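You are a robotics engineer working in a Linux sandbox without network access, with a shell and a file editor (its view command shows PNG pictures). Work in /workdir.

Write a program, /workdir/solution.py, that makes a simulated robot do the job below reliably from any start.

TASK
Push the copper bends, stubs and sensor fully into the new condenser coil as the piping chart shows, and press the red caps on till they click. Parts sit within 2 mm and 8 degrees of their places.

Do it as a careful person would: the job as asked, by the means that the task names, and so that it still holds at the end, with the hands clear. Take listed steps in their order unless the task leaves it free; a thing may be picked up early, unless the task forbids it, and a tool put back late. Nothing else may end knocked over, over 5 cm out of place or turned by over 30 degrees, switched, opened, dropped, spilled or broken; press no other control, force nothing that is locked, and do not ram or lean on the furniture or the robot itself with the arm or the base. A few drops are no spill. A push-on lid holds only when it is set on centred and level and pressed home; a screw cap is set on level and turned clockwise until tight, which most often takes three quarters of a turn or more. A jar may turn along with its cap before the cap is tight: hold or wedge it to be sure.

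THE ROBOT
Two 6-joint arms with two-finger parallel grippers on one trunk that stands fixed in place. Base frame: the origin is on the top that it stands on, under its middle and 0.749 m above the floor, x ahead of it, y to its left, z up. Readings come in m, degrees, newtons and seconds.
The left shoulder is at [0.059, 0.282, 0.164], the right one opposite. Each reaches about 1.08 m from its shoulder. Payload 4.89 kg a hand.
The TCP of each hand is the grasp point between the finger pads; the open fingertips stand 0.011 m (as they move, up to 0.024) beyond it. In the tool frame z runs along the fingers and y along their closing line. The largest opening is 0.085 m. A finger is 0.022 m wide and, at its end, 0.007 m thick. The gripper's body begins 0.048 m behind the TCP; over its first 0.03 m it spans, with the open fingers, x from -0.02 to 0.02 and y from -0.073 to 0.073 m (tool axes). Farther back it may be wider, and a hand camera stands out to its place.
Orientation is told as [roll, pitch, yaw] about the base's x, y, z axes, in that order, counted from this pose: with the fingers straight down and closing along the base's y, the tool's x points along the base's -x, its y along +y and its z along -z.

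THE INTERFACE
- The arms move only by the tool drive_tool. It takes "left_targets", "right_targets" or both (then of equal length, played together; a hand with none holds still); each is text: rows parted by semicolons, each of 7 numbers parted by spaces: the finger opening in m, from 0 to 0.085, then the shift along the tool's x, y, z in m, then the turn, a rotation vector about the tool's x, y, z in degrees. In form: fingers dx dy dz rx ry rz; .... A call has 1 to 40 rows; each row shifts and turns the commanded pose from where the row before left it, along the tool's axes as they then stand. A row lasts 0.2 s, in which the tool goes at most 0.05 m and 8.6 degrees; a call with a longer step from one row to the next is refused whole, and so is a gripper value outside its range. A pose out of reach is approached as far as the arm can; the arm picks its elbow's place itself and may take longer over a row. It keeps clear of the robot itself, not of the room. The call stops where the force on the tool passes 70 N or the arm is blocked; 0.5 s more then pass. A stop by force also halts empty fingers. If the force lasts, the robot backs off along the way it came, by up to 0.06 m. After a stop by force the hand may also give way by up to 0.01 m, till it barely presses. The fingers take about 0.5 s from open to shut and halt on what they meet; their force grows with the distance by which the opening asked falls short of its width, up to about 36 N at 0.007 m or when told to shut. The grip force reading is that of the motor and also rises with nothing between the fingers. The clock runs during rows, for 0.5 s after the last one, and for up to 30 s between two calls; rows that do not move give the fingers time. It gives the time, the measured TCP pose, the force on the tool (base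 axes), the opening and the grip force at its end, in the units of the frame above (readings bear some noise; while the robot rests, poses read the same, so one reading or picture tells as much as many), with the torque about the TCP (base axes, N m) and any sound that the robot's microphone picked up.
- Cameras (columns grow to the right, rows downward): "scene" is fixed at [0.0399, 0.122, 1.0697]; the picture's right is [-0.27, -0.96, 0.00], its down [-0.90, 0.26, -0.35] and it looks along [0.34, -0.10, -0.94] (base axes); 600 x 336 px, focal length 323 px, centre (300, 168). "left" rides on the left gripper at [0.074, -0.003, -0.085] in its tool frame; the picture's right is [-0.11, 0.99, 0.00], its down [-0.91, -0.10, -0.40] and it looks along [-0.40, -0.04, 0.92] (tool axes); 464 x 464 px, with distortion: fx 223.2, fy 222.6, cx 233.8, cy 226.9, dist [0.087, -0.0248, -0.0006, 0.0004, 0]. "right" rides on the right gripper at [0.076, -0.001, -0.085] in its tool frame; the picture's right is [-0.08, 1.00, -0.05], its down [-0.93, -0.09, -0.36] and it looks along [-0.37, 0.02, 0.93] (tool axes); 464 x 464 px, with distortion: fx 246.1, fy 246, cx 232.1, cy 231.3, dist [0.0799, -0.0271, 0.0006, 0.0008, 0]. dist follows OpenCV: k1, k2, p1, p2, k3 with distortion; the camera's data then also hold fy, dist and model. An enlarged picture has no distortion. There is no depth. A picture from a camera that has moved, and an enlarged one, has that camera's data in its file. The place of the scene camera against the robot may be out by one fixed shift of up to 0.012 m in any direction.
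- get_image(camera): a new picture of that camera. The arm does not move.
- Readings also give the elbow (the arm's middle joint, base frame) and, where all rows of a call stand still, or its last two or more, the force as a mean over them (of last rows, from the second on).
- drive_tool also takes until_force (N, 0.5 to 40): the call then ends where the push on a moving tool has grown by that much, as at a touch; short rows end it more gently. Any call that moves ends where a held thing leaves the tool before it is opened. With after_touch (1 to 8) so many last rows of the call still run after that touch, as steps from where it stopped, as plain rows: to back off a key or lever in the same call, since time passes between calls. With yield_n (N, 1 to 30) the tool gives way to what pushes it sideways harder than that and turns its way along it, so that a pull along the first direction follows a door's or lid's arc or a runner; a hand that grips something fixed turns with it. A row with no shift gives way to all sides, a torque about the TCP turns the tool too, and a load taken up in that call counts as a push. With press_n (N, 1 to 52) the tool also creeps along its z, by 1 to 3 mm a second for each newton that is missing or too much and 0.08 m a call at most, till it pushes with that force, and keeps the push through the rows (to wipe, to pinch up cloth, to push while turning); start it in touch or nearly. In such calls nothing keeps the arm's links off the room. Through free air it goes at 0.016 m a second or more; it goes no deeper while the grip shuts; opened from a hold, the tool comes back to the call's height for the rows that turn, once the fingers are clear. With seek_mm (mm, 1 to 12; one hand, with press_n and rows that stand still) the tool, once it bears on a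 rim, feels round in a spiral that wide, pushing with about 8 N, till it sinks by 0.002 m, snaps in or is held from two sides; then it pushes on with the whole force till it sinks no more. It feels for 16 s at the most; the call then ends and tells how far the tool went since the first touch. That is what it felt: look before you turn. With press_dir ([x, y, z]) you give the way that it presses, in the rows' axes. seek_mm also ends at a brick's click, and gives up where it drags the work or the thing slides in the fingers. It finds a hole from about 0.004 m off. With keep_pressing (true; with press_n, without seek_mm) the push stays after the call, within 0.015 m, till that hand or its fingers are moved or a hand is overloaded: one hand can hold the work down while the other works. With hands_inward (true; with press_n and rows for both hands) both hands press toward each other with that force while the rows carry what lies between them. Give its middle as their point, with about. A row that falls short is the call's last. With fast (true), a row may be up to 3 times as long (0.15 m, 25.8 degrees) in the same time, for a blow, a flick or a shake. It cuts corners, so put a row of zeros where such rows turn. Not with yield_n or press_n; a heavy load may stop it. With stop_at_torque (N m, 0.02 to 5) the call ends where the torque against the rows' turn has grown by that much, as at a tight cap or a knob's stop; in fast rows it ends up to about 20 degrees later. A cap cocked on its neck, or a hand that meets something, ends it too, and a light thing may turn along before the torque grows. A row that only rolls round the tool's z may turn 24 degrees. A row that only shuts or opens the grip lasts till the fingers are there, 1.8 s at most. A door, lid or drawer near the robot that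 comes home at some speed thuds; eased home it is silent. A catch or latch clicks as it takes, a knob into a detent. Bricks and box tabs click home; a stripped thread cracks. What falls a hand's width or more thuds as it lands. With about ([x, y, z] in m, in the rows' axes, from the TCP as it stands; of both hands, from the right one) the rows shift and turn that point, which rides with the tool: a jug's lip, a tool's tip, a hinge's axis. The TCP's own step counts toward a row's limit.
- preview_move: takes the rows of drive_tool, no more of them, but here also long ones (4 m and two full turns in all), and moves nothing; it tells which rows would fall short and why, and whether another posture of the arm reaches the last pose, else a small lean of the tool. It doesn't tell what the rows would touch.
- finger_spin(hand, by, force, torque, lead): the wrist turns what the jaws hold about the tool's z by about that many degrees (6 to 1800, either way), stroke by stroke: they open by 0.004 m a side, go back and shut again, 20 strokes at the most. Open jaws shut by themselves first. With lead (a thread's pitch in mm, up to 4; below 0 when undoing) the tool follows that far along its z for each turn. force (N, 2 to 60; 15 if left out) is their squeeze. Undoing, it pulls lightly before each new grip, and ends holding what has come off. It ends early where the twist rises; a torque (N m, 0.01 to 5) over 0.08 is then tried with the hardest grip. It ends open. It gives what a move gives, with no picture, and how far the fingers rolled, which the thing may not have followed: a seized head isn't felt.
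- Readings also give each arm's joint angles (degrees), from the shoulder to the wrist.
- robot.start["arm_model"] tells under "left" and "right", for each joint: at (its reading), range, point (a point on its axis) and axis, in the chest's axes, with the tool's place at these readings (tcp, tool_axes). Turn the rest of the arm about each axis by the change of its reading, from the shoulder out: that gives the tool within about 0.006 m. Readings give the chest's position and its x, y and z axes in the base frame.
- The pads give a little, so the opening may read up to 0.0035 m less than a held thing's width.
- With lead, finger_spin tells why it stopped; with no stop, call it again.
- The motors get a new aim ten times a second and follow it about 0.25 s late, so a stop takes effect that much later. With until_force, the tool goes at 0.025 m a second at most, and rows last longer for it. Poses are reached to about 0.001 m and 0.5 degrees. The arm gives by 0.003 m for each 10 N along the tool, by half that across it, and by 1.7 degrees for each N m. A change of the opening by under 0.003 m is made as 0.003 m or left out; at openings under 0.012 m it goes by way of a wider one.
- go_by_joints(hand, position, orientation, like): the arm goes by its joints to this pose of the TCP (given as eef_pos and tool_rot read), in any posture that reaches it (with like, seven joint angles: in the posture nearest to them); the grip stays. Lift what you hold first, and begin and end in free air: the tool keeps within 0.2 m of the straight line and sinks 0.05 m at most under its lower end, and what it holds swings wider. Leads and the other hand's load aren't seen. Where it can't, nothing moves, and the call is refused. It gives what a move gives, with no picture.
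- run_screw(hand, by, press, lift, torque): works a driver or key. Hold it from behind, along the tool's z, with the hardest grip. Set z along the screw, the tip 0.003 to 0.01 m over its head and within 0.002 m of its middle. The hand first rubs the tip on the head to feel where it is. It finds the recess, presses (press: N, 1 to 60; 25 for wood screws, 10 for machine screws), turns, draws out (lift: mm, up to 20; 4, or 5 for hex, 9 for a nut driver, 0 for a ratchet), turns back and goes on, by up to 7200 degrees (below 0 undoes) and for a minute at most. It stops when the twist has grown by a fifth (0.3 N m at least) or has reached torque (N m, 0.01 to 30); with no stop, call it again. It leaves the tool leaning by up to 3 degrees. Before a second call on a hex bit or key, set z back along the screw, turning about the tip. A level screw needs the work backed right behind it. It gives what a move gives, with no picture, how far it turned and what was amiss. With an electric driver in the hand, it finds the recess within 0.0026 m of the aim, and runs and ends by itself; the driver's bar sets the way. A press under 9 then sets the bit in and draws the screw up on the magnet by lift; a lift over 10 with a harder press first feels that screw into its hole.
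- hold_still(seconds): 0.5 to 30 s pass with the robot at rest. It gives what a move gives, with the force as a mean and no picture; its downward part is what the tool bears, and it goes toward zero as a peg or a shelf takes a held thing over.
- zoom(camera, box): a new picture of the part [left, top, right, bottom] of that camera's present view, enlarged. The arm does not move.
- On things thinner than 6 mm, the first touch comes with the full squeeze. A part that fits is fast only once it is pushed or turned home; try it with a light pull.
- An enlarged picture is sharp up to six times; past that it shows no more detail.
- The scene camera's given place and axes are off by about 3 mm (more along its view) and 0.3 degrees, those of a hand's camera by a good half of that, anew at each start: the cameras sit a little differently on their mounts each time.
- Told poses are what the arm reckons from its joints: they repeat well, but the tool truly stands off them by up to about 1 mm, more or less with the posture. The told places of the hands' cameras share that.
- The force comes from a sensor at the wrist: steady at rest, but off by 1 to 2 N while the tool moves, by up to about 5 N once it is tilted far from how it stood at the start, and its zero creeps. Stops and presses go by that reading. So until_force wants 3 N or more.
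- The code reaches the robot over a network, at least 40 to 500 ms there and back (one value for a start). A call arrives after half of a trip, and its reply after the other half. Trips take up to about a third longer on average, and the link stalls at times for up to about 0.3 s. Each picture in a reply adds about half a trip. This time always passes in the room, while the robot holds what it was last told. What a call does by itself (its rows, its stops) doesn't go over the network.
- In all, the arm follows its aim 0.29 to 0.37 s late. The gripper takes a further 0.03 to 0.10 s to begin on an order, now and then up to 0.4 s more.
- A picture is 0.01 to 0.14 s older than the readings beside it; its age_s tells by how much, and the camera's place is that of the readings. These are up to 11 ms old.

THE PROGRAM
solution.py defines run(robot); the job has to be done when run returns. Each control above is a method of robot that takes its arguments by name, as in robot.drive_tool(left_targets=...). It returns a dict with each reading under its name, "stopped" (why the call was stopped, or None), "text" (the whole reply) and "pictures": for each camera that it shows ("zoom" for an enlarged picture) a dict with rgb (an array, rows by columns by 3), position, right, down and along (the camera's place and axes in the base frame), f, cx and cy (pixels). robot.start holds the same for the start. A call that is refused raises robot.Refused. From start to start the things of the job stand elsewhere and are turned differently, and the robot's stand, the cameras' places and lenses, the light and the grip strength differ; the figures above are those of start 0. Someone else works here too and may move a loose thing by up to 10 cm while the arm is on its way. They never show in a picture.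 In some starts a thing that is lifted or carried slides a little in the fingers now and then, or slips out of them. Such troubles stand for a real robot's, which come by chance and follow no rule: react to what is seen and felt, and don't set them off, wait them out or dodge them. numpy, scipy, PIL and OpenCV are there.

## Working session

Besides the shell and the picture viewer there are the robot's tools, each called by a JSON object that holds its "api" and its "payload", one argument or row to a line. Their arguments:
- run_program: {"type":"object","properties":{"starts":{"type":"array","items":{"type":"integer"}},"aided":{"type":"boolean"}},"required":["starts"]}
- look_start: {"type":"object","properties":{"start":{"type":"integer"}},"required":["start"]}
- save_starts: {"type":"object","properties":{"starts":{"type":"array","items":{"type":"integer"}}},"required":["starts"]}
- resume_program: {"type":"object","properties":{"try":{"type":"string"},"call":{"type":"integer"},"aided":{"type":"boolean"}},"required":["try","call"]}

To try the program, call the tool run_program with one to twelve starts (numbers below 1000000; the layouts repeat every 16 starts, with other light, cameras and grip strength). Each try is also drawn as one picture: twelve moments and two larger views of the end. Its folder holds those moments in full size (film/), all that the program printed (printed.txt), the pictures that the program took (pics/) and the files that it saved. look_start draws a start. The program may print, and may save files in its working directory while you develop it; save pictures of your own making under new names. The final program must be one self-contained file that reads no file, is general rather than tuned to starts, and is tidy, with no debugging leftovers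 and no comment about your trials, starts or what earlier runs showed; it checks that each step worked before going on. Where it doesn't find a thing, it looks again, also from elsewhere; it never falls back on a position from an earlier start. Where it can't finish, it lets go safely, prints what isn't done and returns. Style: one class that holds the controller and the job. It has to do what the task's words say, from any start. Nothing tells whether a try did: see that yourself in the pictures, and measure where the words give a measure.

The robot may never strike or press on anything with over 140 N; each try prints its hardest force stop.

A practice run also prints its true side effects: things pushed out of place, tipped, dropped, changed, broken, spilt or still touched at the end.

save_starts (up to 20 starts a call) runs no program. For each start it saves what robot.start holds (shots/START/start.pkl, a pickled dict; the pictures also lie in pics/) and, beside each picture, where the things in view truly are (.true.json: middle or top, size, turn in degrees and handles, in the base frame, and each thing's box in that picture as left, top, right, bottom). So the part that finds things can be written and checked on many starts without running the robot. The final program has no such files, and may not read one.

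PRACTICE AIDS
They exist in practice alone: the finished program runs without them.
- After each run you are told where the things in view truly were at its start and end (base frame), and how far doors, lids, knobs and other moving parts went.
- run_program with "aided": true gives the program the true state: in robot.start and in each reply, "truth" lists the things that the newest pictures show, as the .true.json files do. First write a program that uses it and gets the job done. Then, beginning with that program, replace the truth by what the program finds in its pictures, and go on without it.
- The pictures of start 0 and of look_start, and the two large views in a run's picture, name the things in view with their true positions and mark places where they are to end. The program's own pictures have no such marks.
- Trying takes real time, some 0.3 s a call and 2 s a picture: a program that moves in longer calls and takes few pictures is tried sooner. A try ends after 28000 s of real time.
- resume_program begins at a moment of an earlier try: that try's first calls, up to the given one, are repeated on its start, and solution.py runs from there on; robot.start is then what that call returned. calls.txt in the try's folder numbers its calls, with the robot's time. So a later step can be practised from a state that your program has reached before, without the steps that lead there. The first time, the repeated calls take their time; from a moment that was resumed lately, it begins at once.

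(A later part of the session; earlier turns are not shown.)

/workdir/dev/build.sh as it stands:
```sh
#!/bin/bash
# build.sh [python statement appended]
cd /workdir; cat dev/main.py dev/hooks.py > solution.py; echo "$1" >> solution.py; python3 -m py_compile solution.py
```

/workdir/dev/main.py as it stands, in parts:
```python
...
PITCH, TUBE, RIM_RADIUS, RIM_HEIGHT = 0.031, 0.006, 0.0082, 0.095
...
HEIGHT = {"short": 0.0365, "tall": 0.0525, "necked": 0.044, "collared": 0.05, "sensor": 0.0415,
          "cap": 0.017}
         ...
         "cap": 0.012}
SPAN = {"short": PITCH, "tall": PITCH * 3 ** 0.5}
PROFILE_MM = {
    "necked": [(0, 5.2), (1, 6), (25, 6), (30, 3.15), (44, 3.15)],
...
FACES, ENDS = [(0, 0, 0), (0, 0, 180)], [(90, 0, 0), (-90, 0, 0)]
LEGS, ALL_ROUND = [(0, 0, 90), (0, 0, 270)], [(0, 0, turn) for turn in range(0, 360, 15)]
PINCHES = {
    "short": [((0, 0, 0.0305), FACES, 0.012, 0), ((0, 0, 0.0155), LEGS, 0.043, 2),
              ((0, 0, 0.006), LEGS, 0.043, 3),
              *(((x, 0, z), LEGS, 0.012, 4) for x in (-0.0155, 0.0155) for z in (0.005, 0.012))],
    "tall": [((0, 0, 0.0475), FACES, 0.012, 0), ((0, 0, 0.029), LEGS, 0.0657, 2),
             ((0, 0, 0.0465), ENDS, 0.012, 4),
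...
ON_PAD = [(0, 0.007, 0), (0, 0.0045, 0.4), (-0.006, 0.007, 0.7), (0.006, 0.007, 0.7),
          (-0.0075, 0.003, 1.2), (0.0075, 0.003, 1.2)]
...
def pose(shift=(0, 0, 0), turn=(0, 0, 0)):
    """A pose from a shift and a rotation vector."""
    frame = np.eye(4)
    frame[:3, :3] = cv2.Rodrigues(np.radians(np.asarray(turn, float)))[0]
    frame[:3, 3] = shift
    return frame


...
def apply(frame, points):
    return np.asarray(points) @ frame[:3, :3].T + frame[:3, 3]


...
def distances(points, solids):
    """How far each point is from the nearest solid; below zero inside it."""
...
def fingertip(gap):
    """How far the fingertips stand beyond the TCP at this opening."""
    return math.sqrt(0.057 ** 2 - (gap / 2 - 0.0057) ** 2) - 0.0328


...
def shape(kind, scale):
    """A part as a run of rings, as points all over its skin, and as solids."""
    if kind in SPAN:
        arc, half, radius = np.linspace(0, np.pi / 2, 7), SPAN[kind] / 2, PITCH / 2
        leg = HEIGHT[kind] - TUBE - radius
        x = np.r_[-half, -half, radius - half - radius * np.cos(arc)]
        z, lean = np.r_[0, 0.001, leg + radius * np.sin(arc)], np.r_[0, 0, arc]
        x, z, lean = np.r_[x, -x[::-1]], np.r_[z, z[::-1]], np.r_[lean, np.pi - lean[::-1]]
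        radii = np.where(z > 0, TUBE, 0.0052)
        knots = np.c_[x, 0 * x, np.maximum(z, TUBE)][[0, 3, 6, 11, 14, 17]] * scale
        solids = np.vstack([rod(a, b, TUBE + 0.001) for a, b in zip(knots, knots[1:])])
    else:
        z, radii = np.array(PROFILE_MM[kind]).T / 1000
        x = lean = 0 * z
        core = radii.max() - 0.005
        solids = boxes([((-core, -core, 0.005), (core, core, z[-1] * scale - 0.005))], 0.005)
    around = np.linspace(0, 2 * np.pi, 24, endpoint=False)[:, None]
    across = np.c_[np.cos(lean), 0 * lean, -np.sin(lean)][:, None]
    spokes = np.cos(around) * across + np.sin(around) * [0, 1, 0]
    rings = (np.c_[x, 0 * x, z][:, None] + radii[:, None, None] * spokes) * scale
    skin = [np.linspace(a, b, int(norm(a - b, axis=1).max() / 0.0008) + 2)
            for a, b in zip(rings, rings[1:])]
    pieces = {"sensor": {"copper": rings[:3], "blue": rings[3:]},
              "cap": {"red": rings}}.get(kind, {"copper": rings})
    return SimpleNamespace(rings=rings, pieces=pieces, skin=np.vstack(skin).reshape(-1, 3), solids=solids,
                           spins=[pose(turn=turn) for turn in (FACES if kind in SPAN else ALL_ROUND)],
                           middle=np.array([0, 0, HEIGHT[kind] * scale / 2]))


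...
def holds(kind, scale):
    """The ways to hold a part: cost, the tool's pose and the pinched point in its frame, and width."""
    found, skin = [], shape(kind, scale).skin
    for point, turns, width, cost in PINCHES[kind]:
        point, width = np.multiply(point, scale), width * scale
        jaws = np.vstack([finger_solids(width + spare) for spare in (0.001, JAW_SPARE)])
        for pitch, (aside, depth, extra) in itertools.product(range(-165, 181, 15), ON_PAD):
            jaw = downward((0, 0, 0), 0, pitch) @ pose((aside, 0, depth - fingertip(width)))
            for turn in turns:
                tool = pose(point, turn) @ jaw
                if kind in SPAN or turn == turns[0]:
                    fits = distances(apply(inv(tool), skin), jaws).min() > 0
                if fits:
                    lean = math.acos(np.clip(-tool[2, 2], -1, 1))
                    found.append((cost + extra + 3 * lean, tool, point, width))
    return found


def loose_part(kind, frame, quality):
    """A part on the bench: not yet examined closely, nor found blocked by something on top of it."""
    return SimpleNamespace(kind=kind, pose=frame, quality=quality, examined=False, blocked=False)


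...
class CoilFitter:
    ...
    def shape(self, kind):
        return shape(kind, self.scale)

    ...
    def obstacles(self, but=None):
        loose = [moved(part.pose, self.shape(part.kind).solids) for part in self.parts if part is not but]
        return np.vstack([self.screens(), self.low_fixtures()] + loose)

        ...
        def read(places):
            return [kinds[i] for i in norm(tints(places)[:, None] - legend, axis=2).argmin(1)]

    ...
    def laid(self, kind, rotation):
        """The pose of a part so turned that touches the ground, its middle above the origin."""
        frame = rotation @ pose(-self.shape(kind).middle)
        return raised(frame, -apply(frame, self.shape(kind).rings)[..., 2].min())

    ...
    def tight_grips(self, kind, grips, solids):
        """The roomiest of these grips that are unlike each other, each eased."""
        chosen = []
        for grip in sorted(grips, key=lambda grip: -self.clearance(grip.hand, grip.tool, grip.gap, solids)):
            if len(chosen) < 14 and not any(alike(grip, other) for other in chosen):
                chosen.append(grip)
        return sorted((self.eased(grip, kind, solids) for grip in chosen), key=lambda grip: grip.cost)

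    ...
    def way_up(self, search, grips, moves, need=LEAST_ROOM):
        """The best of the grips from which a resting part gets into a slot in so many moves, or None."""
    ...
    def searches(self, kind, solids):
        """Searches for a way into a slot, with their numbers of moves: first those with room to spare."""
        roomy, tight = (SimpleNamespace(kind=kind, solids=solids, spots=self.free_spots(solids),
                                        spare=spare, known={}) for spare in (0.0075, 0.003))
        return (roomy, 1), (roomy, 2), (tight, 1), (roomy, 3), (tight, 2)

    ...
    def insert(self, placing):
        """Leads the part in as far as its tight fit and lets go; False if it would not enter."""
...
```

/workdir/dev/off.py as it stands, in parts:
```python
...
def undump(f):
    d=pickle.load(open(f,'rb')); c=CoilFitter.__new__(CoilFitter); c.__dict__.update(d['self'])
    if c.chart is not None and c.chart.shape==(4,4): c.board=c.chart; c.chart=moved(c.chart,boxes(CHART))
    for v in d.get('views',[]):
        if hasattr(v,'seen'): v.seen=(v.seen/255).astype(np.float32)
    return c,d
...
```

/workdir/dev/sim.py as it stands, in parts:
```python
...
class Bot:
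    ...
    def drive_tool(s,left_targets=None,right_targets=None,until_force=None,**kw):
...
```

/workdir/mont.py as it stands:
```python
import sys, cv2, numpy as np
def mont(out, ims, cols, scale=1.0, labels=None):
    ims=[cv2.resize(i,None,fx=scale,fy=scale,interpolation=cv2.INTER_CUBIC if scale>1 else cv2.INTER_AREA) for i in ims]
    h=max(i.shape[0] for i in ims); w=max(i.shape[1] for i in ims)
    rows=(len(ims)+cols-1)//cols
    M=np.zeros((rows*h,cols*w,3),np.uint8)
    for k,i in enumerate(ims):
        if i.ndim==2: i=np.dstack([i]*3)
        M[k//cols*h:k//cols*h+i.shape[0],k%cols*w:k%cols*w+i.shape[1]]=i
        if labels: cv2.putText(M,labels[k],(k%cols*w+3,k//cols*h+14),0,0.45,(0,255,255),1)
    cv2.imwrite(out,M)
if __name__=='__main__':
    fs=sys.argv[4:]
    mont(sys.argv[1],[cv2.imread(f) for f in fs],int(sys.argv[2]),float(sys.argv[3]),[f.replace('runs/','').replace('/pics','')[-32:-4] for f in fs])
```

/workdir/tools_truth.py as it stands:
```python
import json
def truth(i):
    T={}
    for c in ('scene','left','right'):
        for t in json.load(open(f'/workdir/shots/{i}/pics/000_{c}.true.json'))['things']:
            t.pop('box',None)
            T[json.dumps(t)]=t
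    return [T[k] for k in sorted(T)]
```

```bash
cd /workdir && cat > dev/chord.py <<'EOF'
import sys; sys.path.insert(0, '/workdir/dev')
from main import *
for kind in ('short', 'tall'):
    leg = HEIGHT[kind] - TUBE - PITCH / 2
    for cost, tool, point, width in holds(kind, 1.0):
        if width < 0.03 or point[2] < 0.01 or tool[0, 1] < 0: continue
        lean = np.degrees(np.arccos(-tool[2, 2]))
        if lean > 61 or tool[1, 2] < -1e-6: continue
        z = np.arange(0.001, 0.06, 0.0001)
        p = apply(inv(tool), np.c_[0 * z, 0 * z, z]); tip = fingertip(width)
        on = (abs(p[:, 0]) < 0.011) & (p[:, 2] < tip) & (p[:, 2] > tip - 0.037)
        corners = apply(tool, np.array([[x, 0, tip] for x in (-0.011, 0.011)]))
        q = apply(inv(tool), point)
        print(kind, 'lean %.0f cost %.1f aside %.1f depth %.1f' % (lean, cost, q[0] * 1e3, (tip - q[2]) * 1e3), 'straight on pad %.1f' % ((on & (z < leg)).sum() * .1), 'below axis when lying %.1f' % (corners[:, 1].max() * 1e3), 'lowest corner over foot %.1f' % (corners[:, 2].min() * 1e3))
EOF
python3 dev/chord.py
```

```text
short lean 0 cost 2.0 aside 0.0 depth 7.0 straight on pad 6.5 below axis when lying 11.0 lowest corner over foot 8.5
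short lean 0 cost 2.4 aside 0.0 depth 4.5 straight on pad 4.0 below axis when lying 11.0 lowest corner over foot 11.0
short lean 0 cost 2.7 aside 6.0 depth 7.0 straight on pad 6.5 below axis when lying 5.0 lowest corner over foot 8.5
short lean 0 cost 2.7 aside -6.0 depth 7.0 straight on pad 6.5 below axis when lying 17.0 lowest corner over foot 8.5
short lean 0 cost 3.2 aside 7.5 depth 3.0 straight on pad 2.5 below axis when lying 3.5 lowest corner over foot 12.5
short lean 0 cost 3.2 aside -7.5 depth 3.0 straight on pad 2.5 below axis when lying 18.5 lowest corner over foot 12.5
short lean 15 cost 2.8 aside -0.0 depth 7.0 straight on pad 6.7 below axis when lying 12.4 lowest corner over foot 5.9
short lean 15 cost 3.2 aside -0.0 depth 4.5 straight on pad 4.1 below axis when lying 11.8 lowest corner over foot 8.3
short lean 15 cost 3.5 aside 6.0 depth 7.0 straight on pad 6.7 below axis when lying 6.6 lowest corner over foot 4.3
short lean 15 cost 3.5 aside -6.0 depth 7.0 straight on pad 6.7 below axis when lying 18.2 lowest corner over foot 7.4
short lean 15 cost 4.0 aside 7.5 depth 3.0 straight on pad 2.6 below axis when lying 4.2 lowest corner over foot 7.8
short lean 15 cost 4.0 aside -7.5 depth 3.0 straight on pad 2.6 below axis when lying 18.6 lowest corner over foot 11.7
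short lean 30 cost 3.6 aside -0.0 depth 7.0 straight on pad 7.5 below axis when lying 13.0 lowest corner over foot 3.9
short lean 30 cost 4.0 aside 0.0 depth 4.5 straight on pad 4.6 below axis when lying 11.8 lowest corner over foot 6.1
short lean 30 cost 4.3 aside 6.0 depth 7.0 straight on pad 7.5 below axis when lying 7.8 lowest corner over foot 0.9
short lean 30 cost 4.3 aside -6.0 depth 7.0 straight on pad 7.5 below axis when lying 18.2 lowest corner over foot 6.9
short lean 30 cost 4.8 aside 7.5 depth 3.0 straight on pad 2.9 below axis when lying 4.5 lowest corner over foot 3.7
short lean 30 cost 4.8 aside -7.5 depth 3.0 straight on pad 2.9 below axis when lying 17.5 lowest corner over foot 11.2
short lean 45 cost 4.4 aside 0.0 depth 7.0 straight on pad 9.3 below axis when lying 12.7 lowest corner over foot 2.8
short lean 45 cost 4.8 aside 0.0 depth 4.5 straight on pad 5.8 below axis when lying 11.0 lowest corner over foot 4.5
short lean 45 cost 5.1 aside 6.0 depth 7.0 straight on pad 9.3 below axis when lying 8.5 lowest corner over foot -1.5
short lean 45 cost 5.1 aside -6.0 depth 7.0 straight on pad 6.5 below axis when lying 17.0 lowest corner over foot 7.0
short lean 45 cost 5.6 aside 7.5 depth 3.0 straight on pad 3.7 below axis when lying 4.6 lowest corner over foot 0.3
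short lean 45 cost 5.6 aside -7.5 depth 3.0 straight on pad 3.7 below axis when lying 15.2 lowest corner over foot 10.9
short lean 60 cost 5.1 aside -0.0 depth 7.0 straight on pad 12.2 below axis when lying 11.6 lowest corner over foot 2.5
short lean 60 cost 5.5 aside -0.0 depth 4.5 straight on pad 8.5 below axis when lying 9.4 lowest corner over foot 3.7
short lean 60 cost 5.8 aside 6.0 depth 7.0 straight on pad 13.4 below axis when lying 8.6 lowest corner over foot -2.7
short lean 60 cost 5.8 aside -6.0 depth 7.0 straight on pad 5.2 below axis when lying 14.6 lowest corner over foot 7.7
short lean 60 cost 6.3 aside 7.5 depth 3.0 straight on pad 5.5 below axis when lying 4.3 lowest corner over foot -2.0
short lean 60 cost 6.3 aside -7.5 depth 3.0 straight on pad 3.5 below axis when lying 11.8 lowest corner over foot 11.0
tall lean 0 cost 2.0 aside 0.0 depth 7.0 straight on pad 9.0 below axis when lying 11.0 lowest corner over foot 22.0
tall lean 0 cost 2.4 aside 0.0 depth 4.5 straight on pad 6.5 below axis when lying 11.0 lowest corner over foot 24.5
tall lean 0 cost 2.7 aside 6.0 depth 7.0 straight on pad 9.0 below axis when lying 5.0 lowest corner over foot 22.0
tall lean 0 cost 2.7 aside -6.0 depth 7.0 straight on pad 9.0 below axis when lying 17.0 lowest corner over foot 22.0
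tall lean 0 cost 3.2 aside 7.5 depth 3.0 straight on pad 5.0 below axis when lying 3.5 lowest corner over foot 26.0
tall lean 0 cost 3.2 aside -7.5 depth 3.0 straight on pad 5.0 below axis when lying 18.5 lowest corner over foot 26.0
tall lean 15 cost 2.8 aside 0.0 depth 7.0 straight on pad 9.2 below axis when lying 12.4 lowest corner over foot 19.4
tall lean 15 cost 3.2 aside 0.0 depth 4.5 straight on pad 6.6 below axis when lying 11.8 lowest corner over foot 21.8
tall lean 15 cost 3.5 aside 6.0 depth 7.0 straight on pad 9.2 below axis when lying 6.6 lowest corner over foot 17.8
tall lean 15 cost 3.5 aside -6.0 depth 7.0 straight on pad 9.2 below axis when lying 18.2 lowest corner over foot 20.9
tall lean 15 cost 4.0 aside 7.5 depth 3.0 straight on pad 5.1 below axis when lying 4.2 lowest corner over foot 21.3
tall lean 15 cost 4.0 aside -7.5 depth 3.0 straight on pad 5.1 below axis when lying 18.6 lowest corner over foot 25.2
tall lean 30 cost 3.6 aside 0.0 depth 7.0 straight on pad 10.0 below axis when lying 13.0 lowest corner over foot 17.4
tall lean 30 cost 4.0 aside -0.0 depth 4.5 straight on pad 7.1 below axis when lying 11.8 lowest corner over foot 19.6
tall lean 30 cost 4.3 aside 6.0 depth 7.0 straight on pad 10.0 below axis when lying 7.8 lowest corner over foot 14.4
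tall lean 30 cost 4.3 aside -6.0 depth 7.0 straight on pad 10.0 below axis when lying 18.2 lowest corner over foot 20.4
tall lean 30 cost 4.8 aside 7.5 depth 3.0 straight on pad 5.4 below axis when lying 4.5 lowest corner over foot 17.2
tall lean 30 cost 4.8 aside -7.5 depth 3.0 straight on pad 5.4 below axis when lying 17.5 lowest corner over foot 24.7
tall lean 45 cost 4.4 aside 0.0 depth 7.0 straight on pad 11.8 below axis when lying 12.7 lowest corner over foot 16.3
tall lean 45 cost 4.8 aside 0.0 depth 4.5 straight on pad 8.3 below axis when lying 11.0 lowest corner over foot 18.0
tall lean 45 cost 5.1 aside 6.0 depth 7.0 straight on pad 11.8 below axis when lying 8.5 lowest corner over foot 12.0
tall lean 45 cost 5.1 aside -6.0 depth 7.0 straight on pad 9.0 below axis when lying 17.0 lowest corner over foot 20.5
tall lean 45 cost 5.6 aside 7.5 depth 3.0 straight on pad 6.2 below axis when lying 4.6 lowest corner over foot 13.8
tall lean 45 cost 5.6 aside -7.5 depth 3.0 straight on pad 6.2 below axis when lying 15.2 lowest corner over foot 24.4
tall lean 60 cost 5.1 aside -0.0 depth 7.0 straight on pad 14.7 below axis when lying 11.6 lowest corner over foot 16.0
tall lean 60 cost 5.5 aside -0.0 depth 4.5 straight on pad 11.0 below axis when lying 9.4 lowest corner over foot 17.2
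tall lean 60 cost 5.8 aside 6.0 depth 7.0 straight on pad 15.9 below axis when lying 8.6 lowest corner over foot 10.8
tall lean 60 cost 5.8 aside -6.0 depth 7.0 straight on pad 7.7 below axis when lying 14.6 lowest corner over foot 21.2
tall lean 60 cost 6.3 aside 7.5 depth 3.0 straight on pad 7.9 below axis when lying 4.3 lowest corner over foot 11.5
tall lean 60 cost 6.3 aside -7.5 depth 3.0 straight on pad 6.0 below axis when lying 11.8 lowest corner over foot 24.5
```

```bash
cd /workdir && cmp solution.py dev/main_v16.py && cat > solution.py <<'EOF'
def run(robot):
    def show(tag, r):
        p = robot.get_image(camera="right")
        o = [(t["centre"], t["yaw"], t["tilt"]) for t in p.get("truth") or [] if "short" in t["name"] and t["centre"][1] < -0.38]
        print(tag, r["t"], r["right_eef_pos"], "open", r["right_opening"], "grip", r["right_grip_force"], o, r["stopped"])
        return r["right_opening"] > 0.03
    def go(gap, dy=0, dz=0, n=2):
        x, z = (0.486 * dy + 0.874 * dz) / n, (0.874 * dy - 0.486 * dz) / n
        return robot.drive_tool(right_targets="; ".join([f"{gap} {x:.6f} 0 {z:.6f} 0 0 0"] * n))
    at = 0
    for shift, gap in ((0.0055, 0), (0.0035, 0), (0.002, 0), (0, 0.039), (0, 0)):
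        print("== shift", shift, "gap", gap)
        show("placed", go(0.051, dy=shift - at)); at = shift
        if not show("shut", go(gap)): return
        if not show("lift", go(gap, dz=0.04, n=4)): return
        if not show("hold", robot.hold_still(seconds=15)): return
        show("down", go(gap, dz=-0.04, n=8))
        show("open", go(0.051))
EOF
```

```text
(no output)
```

{"api": "resume_program", "payload": {
  "try": "062_start138",
  "call": 291,
  "aided": true
}}

```text
start 138: the program ran to its end; ended at 668 s after 52 calls; force stops 0; side effects: none; picture: runs/066_start138/film.png
truly, at the start (base frame, m): short return bend middle [0.451, 0.28, 0.014], turned 93.0 degrees; short return bend middle [0.508, 0.159, 0.014], turned -53.0 degrees; short return bend middle [0.35, 0.272, 0.014], turned -65.0 degrees; short return bend middle [0.422, -0.036, 0.014], turned -13.0 degrees; short return bend middle [0.228, -0.192, 0.014], turned -154.0 degrees; short return bend middle [0.455, -0.209, 0.014], turned -118.0 degrees; short return bend middle [0.385, -0.295, 0.001], turned 84.0 degrees; short return bend middle [0.175, -0.539, 0.014], turned -141.0 degrees; tall crossover bend middle [0.394, 0.162, 0.03], turned -94.0 degrees; necked liquid stub middle [0.414, 0.256, 0.017], turned -122.0 degrees; collared gas stub middle [0.465, 0.03, 0.02], turned -80.0 degrees; tall crossover bend middle [0.348, -0.453, 0.03], turned -94.0 degrees; necked liquid stub middle [0.427, -0.28, 0.017], turned 42.0 degrees; collared gas stub middle [0.319, -0.572, 0.02], turned 23.0 degrees; blue coil sensor middle [0.225, -0.042, 0.016], turned 146.0 degrees; red dust cap middle [0.221, -0.271, 0.004], turned 121.0 degrees
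truly, at the end (base frame, m): short return bend middle [0.451, 0.28, 0.014], turned 93.0 degrees; short return bend middle [0.323, -0.014, 0.099], turned 86.0 degrees; short return bend middle [0.339, 0.024, 0.099], turned -34.0 degrees; short return bend middle [0.314, -0.314, 0.099], turned -34.0 degrees; short return bend middle [0.324, -0.176, 0.099], turned -154.0 degrees; short return bend middle [0.33, -0.277, 0.099], turned -94.0 degrees; short return bend middle [0.513, -0.479, 0.001], turned -60.0 degrees; short return bend middle [0.321, -0.222, 0.099], turned -34.0 degrees; tall crossover bend middle [0.394, 0.162, 0.03], turned -94.0 degrees; necked liquid stub middle [0.414, 0.256, 0.017], turned -122.0 degrees; collared gas stub middle [0.465, 0.03, 0.02], turned -80.0 degrees; tall crossover bend middle [0.348, -0.453, 0.03], turned -94.0 degrees; necked liquid stub middle [0.427, -0.28, 0.017], turned 42.0 degrees; collared gas stub middle [0.319, -0.572, 0.02], turned 23.0 degrees; blue coil sensor middle [0.225, -0.042, 0.016], turned 146.0 degrees; red dust cap middle [0.221, -0.271, 0.004], turned 121.0 degrees
rip 40.5 [([0.521, -0.52, 0.001], -1.0, 90)] None
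lift 571.1 [0.521, -0.5256, 0.0576] open 0.0428 grip 40.3 [([0.521, -0.52, 0.041], -1.0, 90)] None
hold 586.9 [0.521, -0.5256, 0.0575] open 0.0428 grip 41.3 [([0.521, -0.52, 0.041], -1.0, 90)] None
down 589.4 [0.5207, -0.5254, 0.0175] open 0.0428 grip 40.2 [([0.521, -0.52, 0.001], -1.0, 90)] None
open 590.9 [0.5207, -0.5254, 0.0174] open 0.0513 grip 0.0 [([0.521, -0.52, 0.001], -1.0, 90)] None
== shift 0.0035 gap 0
placed 592.3 [0.5204, -0.5278, 0.0173] open 0.0513 grip 0.2 [([0.521, -0.52, 0.001], -1.0, 90)] None
shut 593.8 [0.5204, -0.5278, 0.0173] open 0.0428 grip 41.0 [([0.52, -0.52, 0.001], 0.0, 90)] None
lift 595.5 [0.5205, -0.5278, 0.0573] open 0.0428 grip 40.7 [([0.52, -0.52, 0.041], 0.0, 90)] None
hold 611.2 [0.5205, -0.5277, 0.0573] open 0.0428 grip 40.1 [([0.52, -0.52, 0.041], 0.0, 90)] None
down 613.8 [0.5207, -0.5283, 0.0172] open 0.0428 grip 40.6 [([0.521, -0.52, 0.001], 0.0, 90)] None
open 615.3 [0.5207, -0.5283, 0.0172] open 0.0517 grip 0.2 [([0.521, -0.52, 0.001], 0.0, 90)] None
== shift 0.002 gap 0
placed 616.6 [0.5212, -0.53, 0.0173] open 0.0517 grip 0.3 [([0.521, -0.52, 0.001], 0.0, 90)] None
shut 618.8 [0.5212, -0.53, 0.0173] open 0.0428 grip 40.2 [([0.521, -0.52, 0.001], -1.0, 90)] None
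lift 620.5 [0.5202, -0.5301, 0.0565] open 0.0428 grip 40.8 [([0.52, -0.52, 0.041], -1.0, 90)] None
hold 636.3 [0.5203, -0.5302, 0.0567] open 0.0428 grip 40.1 [([0.52, -0.521, 0.041], -1.0, 90)] None
down 638.8 [0.5206, -0.5306, 0.0173] open 0.0428 grip 40.9 [([0.52, -0.521, 0.001], -1.0, 90)] None
open 640.3 [0.5205, -0.5306, 0.0172] open 0.0517 grip 0.1 [([0.52, -0.521, 0.001], -1.0, 90)] None
== shift 0 gap 0.039
placed 641.6 [0.5209, -0.5325, 0.0174] open 0.0517 grip 0.0 [([0.52, -0.521, 0.001], -1.0, 90)] None
shut 643.4 [0.521, -0.533, 0.0178] open 0.0381 grip 3.9 [([0.521, -0.514, 0.001], 0.0, 90)] None
lift 645.1 [0.52, -0.5335, 0.0569] open 0.0381 grip 4.1 [([0.52, -0.514, 0.041], 0.0, 90)] None
hold 660.8 [0.52, -0.5335, 0.0568] open 0.0381 grip 3.7 [([0.52, -0.514, 0.041], 0.0, 90)] None
down 663.3 [0.5211, -0.5332, 0.0174] open 0.0381 grip 4.8 [([0.521, -0.514, 0.001], 0.0, 90)] None
open 664.9 [0.521, -0.5333, 0.0163] open 0.0517 grip 0.0 [([0.521, -0.514, 0.001], 0.0, 90)] None
== shift 0 gap 0
placed 666.2 [0.521, -0.5333, 0.0163] open 0.0517 grip 0.2 [([0.521, -0.514, 0.001], 0.0, 90)] None
shut 668.1 [0.5209, -0.5336, 0.0164] open 0.0 grip 32.5 [([0.513, -0.479, 0.001], -60.0, 90)] None
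```

```bash
cd /workdir && cp dev/main_v16.py solution.py && cmp solution.py runs/062_start131/solution.py && echo restored; d=$(ls -d runs/* | tail -1); echo $d; cat $d/printed.txt
```

```text
restored
runs/066_start138
== shift 0.0055 gap 0
placed 567.9 [0.5208, -0.5256, 0.0171] open 0.0517 grip 0.2 [([0.52, -0.52, 0.001], 0.0, 90)] None
shut 569.4 [0.5209, -0.5258, 0.0172] open 0.0428 grip 40.5 [([0.521, -0.52, 0.001], -1.0, 90)] None
lift 571.1 [0.521, -0.5256, 0.0576] open 0.0428 grip 40.3 [([0.521, -0.52, 0.041], -1.0, 90)] None
hold 586.9 [0.521, -0.5256, 0.0575] open 0.0428 grip 41.3 [([0.521, -0.52, 0.041], -1.0, 90)] None
down 589.4 [0.5207, -0.5254, 0.0175] open 0.0428 grip 40.2 [([0.521, -0.52, 0.001], -1.0, 90)] None
open 590.9 [0.5207, -0.5254, 0.0174] open 0.0513 grip 0.0 [([0.521, -0.52, 0.001], -1.0, 90)] None
== shift 0.0035 gap 0
placed 592.3 [0.5204, -0.5278, 0.0173] open 0.0513 grip 0.2 [([0.521, -0.52, 0.001], -1.0, 90)] None
shut 593.8 [0.5204, -0.5278, 0.0173] open 0.0428 grip 41.0 [([0.52, -0.52, 0.001], 0.0, 90)] None
lift 595.5 [0.5205, -0.5278, 0.0573] open 0.0428 grip 40.7 [([0.52, -0.52, 0.041], 0.0, 90)] None
hold 611.2 [0.5205, -0.5277, 0.0573] open 0.0428 grip 40.1 [([0.52, -0.52, 0.041], 0.0, 90)] None
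down 613.8 [0.5207, -0.5283, 0.0172] open 0.0428 grip 40.6 [([0.521, -0.52, 0.001], 0.0, 90)] None
open 615.3 [0.5207, -0.5283, 0.0172] open 0.0517 grip 0.2 [([0.521, -0.52, 0.001], 0.0, 90)] None
== shift 0.002 gap 0
placed 616.6 [0.5212, -0.53, 0.0173] open 0.0517 grip 0.3 [([0.521, -0.52, 0.001], 0.0, 90)] None
shut 618.8 [0.5212, -0.53, 0.0173] open 0.0428 grip 40.2 [([0.521, -0.52, 0.001], -1.0, 90)] None
lift 620.5 [0.5202, -0.5301, 0.0565] open 0.0428 grip 40.8 [([0.52, -0.52, 0.041], -1.0, 90)] None
hold 636.3 [0.5203, -0.5302, 0.0567] open 0.0428 grip 40.1 [([0.52, -0.521, 0.041], -1.0, 90)] None
down 638.8 [0.5206, -0.5306, 0.0173] open 0.0428 grip 40.9 [([0.52, -0.521, 0.001], -1.0, 90)] None
open 640.3 [0.5205, -0.5306, 0.0172] open 0.0517 grip 0.1 [([0.52, -0.521, 0.001], -1.0, 90)] None
== shift 0 gap 0.039
placed 641.6 [0.5209, -0.5325, 0.0174] open 0.0517 grip 0.0 [([0.52, -0.521, 0.001], -1.0, 90)] None
shut 643.4 [0.521, -0.533, 0.0178] open 0.0381 grip 3.9 [([0.521, -0.514, 0.001], 0.0, 90)] None
lift 645.1 [0.52, -0.5335, 0.0569] open 0.0381 grip 4.1 [([0.52, -0.514, 0.041], 0.0, 90)] None
hold 660.8 [0.52, -0.5335, 0.0568] open 0.0381 grip 3.7 [([0.52, -0.514, 0.041], 0.0, 90)] None
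down 663.3 [0.5211, -0.5332, 0.0174] open 0.0381 grip 4.8 [([0.521, -0.514, 0.001], 0.0, 90)] None
open 664.9 [0.521, -0.5333, 0.0163] open 0.0517 grip 0.0 [([0.521, -0.514, 0.001], 0.0, 90)] None
== shift 0 gap 0
placed 666.2 [0.521, -0.5333, 0.0163] open 0.0517 grip 0.2 [([0.521, -0.514, 0.001], 0.0, 90)] None
shut 668.1 [0.5209, -0.5336, 0.0164] open 0.0 grip 32.5 [([0.513, -0.479, 0.001], -60.0, 90)] None
```

```bash
cd /workdir && cmp solution.py dev/main_v16.py && cmp dev/main.py dev/main_v16.py && sed -n 458,548p dev/main.py; sed -n 1078,1107p dev/main.py; echo ------; cat dev/cover.py; echo ------; cat dev/off.py; nproc
```

```text
    """Drives both arms and does the job. A step that does not work raises RuntimeError."""

    def __init__(self, robot):
        self.robot = robot
        self.state = robot.start
        self.aim = {hand: self.tool(hand) for hand in SIDE}
        self.gap = dict.fromkeys(SIDE, WIDE)
        self.trim = {hand: np.eye(4) for hand in SIDE}
        self.tone = {}
        self.lens = {hand: self.view_of(hand, robot.start["pictures"][hand]) for hand in SIDE}
        self.mount = {hand: inv(self.tool(hand)) @ self.lens[hand].camera for hand in SIDE}
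        self.pan_limit = dict.fromkeys(SIDE, JOINT_RANGE[0, 0])
        self.coil = {}
        self.work = np.eye(4)
        self.chart = None
        self.scale = 1.0
        self.slots = []
        self.parts = []
        self.held = None
        self.slides = {hand: [0.0] for hand in SIDE}
        self.worker = "right"
        self.hindered = None
        self.surveys = 0
        self.surveyed = False
        self.clicks = 0
        self.mishaps = []
        self.tried = []
        self.random = np.random.default_rng(0)

    # ------------------------------------------------------------------ room to move

    def shape(self, kind):
        return shape(kind, self.scale)

    def screens(self):
        """What stands high enough to hide a part, apart from the arms."""
        solids = [trunk()] + [arm_base(hand) for hand in SIDE]
        if self.coil:
            solids += [moved(self.work, boxes(np.array(COIL_TOP) * self.scale)),
                       moved(self.work, boxes(TALL_FIXTURES))]
        else:
            solids.append(boxes([((0.56, -2, 0), (1, 2, 2)), ((0.35, -2, 0), (1, 2, 0.29))]))
        if self.chart is not None:
            solids.append(self.chart)
        elif self.coil:
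            solids.append(moved(self.work, boxes([((0.17, -0.4, 0), (0.4, 0.4, 0.12)),
                                                  ((0.22, -0.4, 0), (0.4, 0.4, 0.28))])))
        solids += [moved(self.work @ slot.pose, self.shape(slot.kind).solids)
                   for slot in self.slots if slot.filled]
        return np.vstack(solids)

    def low_fixtures(self, rack=RACK):
        things = (((0, 0, 0), COIL_FOOT), ((-0.105, 0, 0), HOLDER),
                  ((0.0175, 0.305, 0), rack), ((0.0175, -0.305, 0), rack))
        return np.vstack([moved(self.work @ pose(place), boxes(np.array(corners) * self.scale))
                          for place, corners in things] + [boxes(ARM_PLATES)])

    def bench(self):
        return boxes([((-1, -2, -1), (2, 2, self.work[2, 3]))])

    def obstacles(self, but=None):
        loose = [moved(part.pose, self.shape(part.kind).solids) for part in self.parts if part is not but]
        return np.vstack([self.screens(), self.low_fixtures()] + loose)

    def arm_solids(self, hand):
        """The whole arm as it stands now; the last solid is its camera."""
        frames = arm_frames(hand, self.joints(hand))
        return np.vstack([moved(frame, link) for frame, link in zip(frames, link_solids())]
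                         + [moved(self.tool(hand), hand_solids(self.gap[hand]))])

    def clearance(self, hand, tool, gap, solids, floor=-0.001, load=None):
        """The arm's room among the solids, weighted by how much each part of it needs; -1 out of reach."""
        spheres = hand_balls(gap) if load is None else np.vstack([hand_balls(gap), load])
        lowest = (apply(tool, spheres[:, :3])[:, 2] - spheres[:, 3]).min() - self.work[2, 3]
        joints = joints_for(hand, tool) if lowest > floor else None
        if joints is None:
            return -1.0
        shoulder, elbow, wrist, _ = arm_frames(hand, joints)
        upper_arm = np.vstack([arm_base(hand), moved(shoulder, link_solids()[0])])
        forearm = padded(moved(elbow, link_solids()[1]), 0.007)
        solids = np.vstack([solids, parking(OTHER[hand], self.pan_limit[OTHER[hand]]).solids])
        return min(spacing(tool, spheres, np.vstack([solids, forearm])),
                   spacing(elbow, link_balls()[1], solids),
                   spacing(wrist, link_balls()[2], np.vstack([solids, upper_arm, self.bench()])),
                   3 * spacing(shoulder, link_balls()[0], trunk()),
                   3 * spacing(tool, HAND_GUARD, upper_arm) - max(gap - 0.035, 0),
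                   5 * lowest + 0.0025,
                   0.015 * min(ELBOW_LIMIT - joints[2], joints[0] - self.pan_limit[hand]))

    def apart(self, hand, tool):
        """How much nearer the arm at this pose may come to the other one as it stands; -1 out of reach."""
    def add_slot(self, kind, label, mouth, yaw=0.0):
        seat = pose((mouth - [0, 0, DEPTH[kind]]) * self.scale, (0, 0, yaw))
        self.slots.append(SimpleNamespace(kind=kind, label=label, pose=seat, filled=False, home=False))

    def seat(self, hand, slot):
        """The pose of the part that sits home in this slot, as this arm reckons it."""
        return self.coil[hand] @ slot.pose

    def open_slots(self, kind):
        """The empty slots of this kind under which all that belongs there is home."""
        def under(low, high):
            return (norm((low.pose - high.pose)[:2, 3]) < 0.005
                    and (low.kind, high.kind) in (("short", "tall"), ("collared", "cap")))

        return [slot for slot in self.slots if slot.kind == kind and not slot.filled
                and all(low.home for low in self.slots if under(low, slot))]

    # ------------------------------------------------------------------ seeing the parts

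    def laid(self, kind, rotation):
        """The pose of a part so turned that touches the ground, its middle above the origin."""
        frame = rotation @ pose(-self.shape(kind).middle)
        return raised(frame, -apply(frame, self.shape(kind).rings)[..., 2].min())

    def stances(self, kind, step=15):
        """The poses in which a part can stand or lie on the bench."""
        turns = [(0, yaw) for yaw in range(0, 180, step)] if kind in SPAN else [(0, 0), (180, 0)]
        turns += [(90, yaw) for yaw in range(0, 360, step)]
        return [self.laid(kind, pose(turn=(0, 0, yaw)) @ pose(turn=(tilt, 0, 0))) for tilt, yaw in turns]

------
from off import *
from multiprocessing import Pool
c,d=undump(sys.argv[1]); c.random=np.random.default_rng(0); c.parts=[]
def one(xy):
    r=np.random.default_rng(int(abs(xy[0]*1e4+xy[1]*1e6)))
    for _ in range(6):
        part=loose_part('short',c.work@pose((*xy,0))@c.laid('short',pose(turn=(0,0,r.uniform(0,360)))@pose(turn=(90,0,0))),1)
        if distances(apply(part.pose,c.shape('short').skin[::5]),c.obstacles()).min()>-.003: break
    else: return ' '
    p=c.middle(part)
    if sum(sample(v.seen,project(v,p[None]))[0]>.5 for v in d['views'])<1: return 's'
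    h='left' if p[1]>0 else 'right'
    try: c.vantage(h,p,[])
    except RuntimeError: return 'v'
    if c.cheapest(c.grips('short',part.pose),c.obstacles()): return '.'
    try: c.plan_drag(part); return 'd'
    except RuntimeError: return 'X'
if __name__=='__main__':
    ys=np.arange(.5,-.5,-.02); P=Pool(2); print(apply(inv(c.work),c.board[:3,3]))
    for x in np.arange(.36,.13,-.02): print('%.2f'%x,''.join(P.map(one,[(x,y) for y in ys])),flush=True)
------
import sys, os; os.environ['OMP_NUM_THREADS']='1'; os.environ['OPENBLAS_NUM_THREADS']='1'
sys.path[:0]=['/workdir/dev','/workdir']
import pickle, glob, time, json
import main as M
from main import *
from mont import mont
from tools_truth import truth
np.set_printoptions(precision=4, suppress=True, linewidth=220)
def mm(v): return np.round(np.asarray(v) * 1000, 1)
KN={"short return bend":"short","tall crossover bend":"tall","necked liquid stub":"necked","collared gas stub":"collared","blue coil sensor":"sensor","red dust cap":"cap"}
def layout(i):
    P=[]
    for s in range(i%16,56,16):
        for t in truth(s):
            if t['name'] in KN and all(norm(np.array(t['centre'])-p['centre'])>.01 for p in P): P.append(t)
    return P
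def fresh(s):
    return CoilFitter(SimpleNamespace(start=pickle.load(open(f'/workdir/shots/{s}/start.pkl','rb'))))
def undump(f):
    d=pickle.load(open(f,'rb')); c=CoilFitter.__new__(CoilFitter); c.__dict__.update(d['self'])
    if c.chart is not None and c.chart.shape==(4,4): c.board=c.chart; c.chart=moved(c.chart,boxes(CHART))
    for v in d.get('views',[]):
        if hasattr(v,'seen'): v.seen=(v.seen/255).astype(np.float32)
    return c,d
_W={}
def balances(f):
    dd=os.path.dirname(f)
    if dd not in _W:
        L=[undump(g) for g in sorted(glob.glob(dd+'/*_coil.pkl'))]; L=[(c,d) for c,d in L if d['rim'] is not None]
        B={(h,'zoom'):c.tone_of(d['views']) for h,(c,d) in zip(('right','left'),L)}
        c,d=undump(sorted(glob.glob(dd+'/*_survey.pkl'))[0])
        for h in SIDE: B[h,'whole']=c.tone_of([v for v in d['views'] if abs(c.lens[h].focal[0]-v.focal[0])<.01][:2])
        _W[dd]=B
    return _W[dd]
def load(f):
    """undump with the colours marked"""
    c,d=undump(f); c.random=np.random.default_rng(0)
    if not getattr(c,'tone',None): c.tone=balances(f)
    if '_survey' in f:
        for v in d['views']: c.mark_parts(v,v.camera[:3,3]*[1,1,0]+[.075,0,0],*c.tone[min(SIDE,key=lambda h:abs(c.lens[h].focal[0]-v.focal[0])),'whole'])
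    elif '_held' in f:
        for v in d['views']:
            c.mark_held(v,np.array([0,0,.03]),*c.tone[OTHER[c.worker],'zoom'])
            v.seen=1-ramp(np.percentile(v.light,70)-v.light,.3,.5)*(1-np.maximum(v.warm,v.blue))
    elif '_fit' in f:
        if 'point' not in d: d['point']=np.mean([apply(fr,c.shape(k).middle) for k,fr in d['guesses']],0)
        h=min(SIDE,key=lambda h:norm((c.tool(h)@c.mount[h]-d['views'][-1].camera)[:3,3]))
        for v in d['views']: c.mark_parts(v,d['point'],*c.tone[h,'zoom'])
    return c,d
2
```

```bash
cd /workdir && ls runs/05[0-9]*/*_survey.pkl | awk -F/ '{print $2}' | sort -u | tr '\n' ' '; cat > dev/pinch.py <<'EOF'
from off import *
from multiprocessing import Pool
import collections
F=[sorted(glob.glob(f'/workdir/runs/{r}/*_survey.pkl'))[0] for r in sys.argv[1].split(',')]
ZS=[float(z) for z in sys.argv[2].split(',')]; N=int(sys.argv[3])
def one(job):
    f,z=job
    c,d=undump(f); c.random=np.random.default_rng(0); c.tried=[]
    M.PINCHES['short'][1]=((0,0,z),LEGS,0.043,2); M.holds.cache_clear()
    r=np.random.default_rng(1); out=[]; base=list(c.parts)
    while len(out)<N:
        c.parts=base
        xy=(r.uniform(-.15,.17),r.uniform(-.42,.42))
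        part=loose_part('short',c.work@pose((*xy,0))@c.laid('short',pose(turn=(0,0,r.uniform(0,360)))@pose(turn=(90,0,0))),1)
        if distances(apply(part.pose,c.shape('short').skin[::5]),c.obstacles()).min()<.015: continue
        c.parts=base+[part]
        solids,grips=c.obstacles(but=part),c.grips('short',part.pose)
        grips=sorted(grips+c.tight_grips('short',grips,solids),key=lambda g:g.cost)
        res=('none',)
        for i,(s,m) in enumerate(c.searches('short',solids)):
            g=c.way_up(s,grips,m)
            if g: res=(m,'tight' if s.spare<.005 else 'roomy','wide' if g.width>.03 else 'narrow',int(round(np.degrees(np.arccos(min(1,-g.tool[2,2])))/15)*15)); break
        out.append(res)
    return z,out
if __name__=='__main__':
    T=collections.defaultdict(collections.Counter)
    for z,out in Pool(2).imap_unordered(one,[(f,z) for f in F for z in ZS]): T[z].update(out)
    for z in ZS: print(z,sorted(T[z].items(),key=str))
EOF
cd dev && time timeout 560 python3 pinch.py 050_start32,050_start39 0.0155,0.0135,0.013,0.012 15
```

```text
050_start122 050_start125 050_start127 050_start130 050_start32 050_start39 051_start122 052_start122 053_start122 054_start122 055_start122 056_start122 057_start122 058_start122 
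real	9m20.012s
user	0m0.333s
sys	0m0.074s
```

```bash
cd /workdir/dev && pkill -f pinch.py; sed -i 's/        out.append(res)/        out.append(res); print(os.path.basename(os.path.dirname(f)),len(out),z,res,"%.0fs"%(time.time()-t0),flush=True)/; s/        c.parts=base+\[part\]/        c.parts=base+[part]; t0=time.time()/' pinch.py && (timeout 500 python3 pinch.py 050_start32 0.0155,0.0135 14 > /tmp/pinch1.txt 2>&1; sort -k2,2n -k3,3 /tmp/pinch1.txt)
```

```text
0.0135 [((2, 'roomy', 'wide', 45), 3), ((3, 'roomy', 'narrow', 30), 1), ((3, 'roomy', 'wide', 0), 6), ((3, 'roomy', 'wide', 15), 2), ((3, 'roomy', 'wide', 30), 2)]
0.0155 [((2, 'roomy', 'wide', 30), 1), ((2, 'roomy', 'wide', 45), 2), ((3, 'roomy', 'narrow', 30), 1), ((3, 'roomy', 'wide', 0), 6), ((3, 'roomy', 'wide', 15), 2), ((3, 'roomy', 'wide', 30), 2)]
050_start32 1 0.0135 (3, 'roomy', 'wide', 0) 18s
050_start32 1 0.0155 (3, 'roomy', 'wide', 0) 17s
050_start32 2 0.0135 (3, 'roomy', 'wide', 15) 12s
050_start32 2 0.0155 (3, 'roomy', 'wide', 15) 14s
050_start32 3 0.0135 (3, 'roomy', 'wide', 0) 13s
050_start32 3 0.0155 (3, 'roomy', 'wide', 0) 14s
050_start32 4 0.0135 (3, 'roomy', 'wide', 0) 15s
050_start32 4 0.0155 (3, 'roomy', 'wide', 0) 14s
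050_start32 5 0.0135 (3, 'roomy', 'wide', 30) 13s
050_start32 5 0.0155 (3, 'roomy', 'wide', 30) 14s
050_start32 6 0.0135 (3, 'roomy', 'wide', 30) 12s
050_start32 6 0.0155 (3, 'roomy', 'wide', 30) 10s
050_start32 7 0.0135 (3, 'roomy', 'narrow', 30) 15s
050_start32 7 0.0155 (3, 'roomy', 'narrow', 30) 15s
050_start32 8 0.0135 (2, 'roomy', 'wide', 45) 8s
050_start32 8 0.0155 (2, 'roomy', 'wide', 30) 9s
050_start32 9 0.0135 (2, 'roomy', 'wide', 45) 9s
050_start32 9 0.0155 (2, 'roomy', 'wide', 45) 11s
050_start32 10 0.0135 (3, 'roomy', 'wide', 0) 14s
050_start32 10 0.0155 (3, 'roomy', 'wide', 0) 14s
050_start32 11 0.0135 (2, 'roomy', 'wide', 45) 10s
050_start32 11 0.0155 (2, 'roomy', 'wide', 45) 10s
050_start32 12 0.0135 (3, 'roomy', 'wide', 0) 14s
050_start32 12 0.0155 (3, 'roomy', 'wide', 0) 15s
050_start32 13 0.0135 (3, 'roomy', 'wide', 0) 15s
050_start32 13 0.0155 (3, 'roomy', 'wide', 0) 14s
050_start32 14 0.0135 (3, 'roomy', 'wide', 15) 13s
050_start32 14 0.0155 (3, 'roomy', 'wide', 15) 13s
```

```bash
cd /workdir && python3 - <<'EOF'
s = open('dev/main_v16.py').read()
a = '''    "short": [((0, 0, 0.0305), FACES, 0.012, 0), ((0, 0, 0.0155), LEGS, 0.043, 2),
              ((0, 0, 0.006), LEGS, 0.043, 3),
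'''
b = '''    "short": [((0, 0, 0.0305), FACES, 0.012, 0), ((0, 0, 0.0135), LEGS, 0.043, 2),
              ((0, 0, 0.0155), LEGS, 0.043, 2.5), ((0, 0, 0.006), LEGS, 0.043, 3),
'''
assert s.count(a) == 1; s = s.replace(a, b)
a = '''        for pitch, (aside, depth, extra) in itertools.product(range(-165, 181, 15), ON_PAD):
'''
b = a + '''            # Pads that barely reach a bend's straight legs squeeze it out by its arch.
            if turns is LEGS and LEG[kind] * scale - point[2] + depth < 0.0035:
                continue
'''
assert s.count(a) == 1; s = s.replace(a, b)
a = '''SPAN = {"short": PITCH, "tall": PITCH * 3 ** 0.5}
'''
b = a + '''LEG = {kind: HEIGHT[kind] - TUBE - PITCH / 2 for kind in SPAN}
'''
assert s.count(a) == 1; s = s.replace(a, b)
a = '''        leg = HEIGHT[kind] - TUBE - radius
'''
assert s.count(a) == 1; s = s.replace(a, '')
a = 'np.r_[0, 0.001, leg + radius * np.sin(arc)]'
assert s.count(a) == 1; s = s.replace(a, 'np.r_[0, 0.001, LEG[kind] + radius * np.sin(arc)]')
open('dev/main.py', 'w').write(s); open('dev/main_v17.py', 'w').write(s)
EOF
diff dev/main_v16.py dev/main_v17.py; python3 dev/chord.py | grep short | awk '{print $13}' | sort -n | head -8 | tr '\n' ' '; echo
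python3 - <<'EOF'
import glob, re
seen = {}
for f in sorted(glob.glob('/workdir/runs/*/log.txt')):
    L = open(f).read().split('HANDLE')[0]
    if 'coil' not in L[:2000]: continue
    n = len(re.findall(r'S \S+ short at .*truetilt 90', L))
    if n: seen[int(f.split('start')[1].split('/')[0])] = n
print(seen)
EOF
```

```text
53a54
> LEG = {kind: HEIGHT[kind] - TUBE - PITCH / 2 for kind in SPAN}
65,66c66,67
<     "short": [((0, 0, 0.0305), FACES, 0.012, 0), ((0, 0, 0.0155), LEGS, 0.043, 2),
<               ((0, 0, 0.006), LEGS, 0.043, 3),
---
>     "short": [((0, 0, 0.0305), FACES, 0.012, 0), ((0, 0, 0.0135), LEGS, 0.043, 2),
>               ((0, 0, 0.0155), LEGS, 0.043, 2.5), ((0, 0, 0.006), LEGS, 0.043, 3),
329d329
<         leg = HEIGHT[kind] - TUBE - radius
331c331
<         z, lean = np.r_[0, 0.001, leg + radius * np.sin(arc)], np.r_[0, 0, arc]
---
>         z, lean = np.r_[0, 0.001, LEG[kind] + radius * np.sin(arc)], np.r_[0, 0, arc]
361a362,364
>             # Pads that barely reach a bend's straight legs squeeze it out by its arch.
>             if turns is LEGS and LEG[kind] * scale - point[2] + depth < 0.0035:
>                 continue
4.0 4.1 4.5 4.5 4.6 4.6 4.6 4.9 
{4: 1, 5: 1, 7: 1, 13: 1, 20: 1, 21: 1, 23: 1, 26: 1, 29: 1, 36: 1, 37: 1, 39: 1, 42: 1, 45: 1, 52: 1, 53: 1, 58: 1, 68: 1, 69: 1, 90: 1, 93: 1, 100: 1, 101: 1, 103: 1, 106: 1, 125: 1, 122: 1}
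```

```bash
cd /workdir && bash dev/build.sh "" && tail -3 solution.py
```

```text
    except Exception:
        log(traceback.format_exc()); print('CRASH'); d.dump('crash')
```

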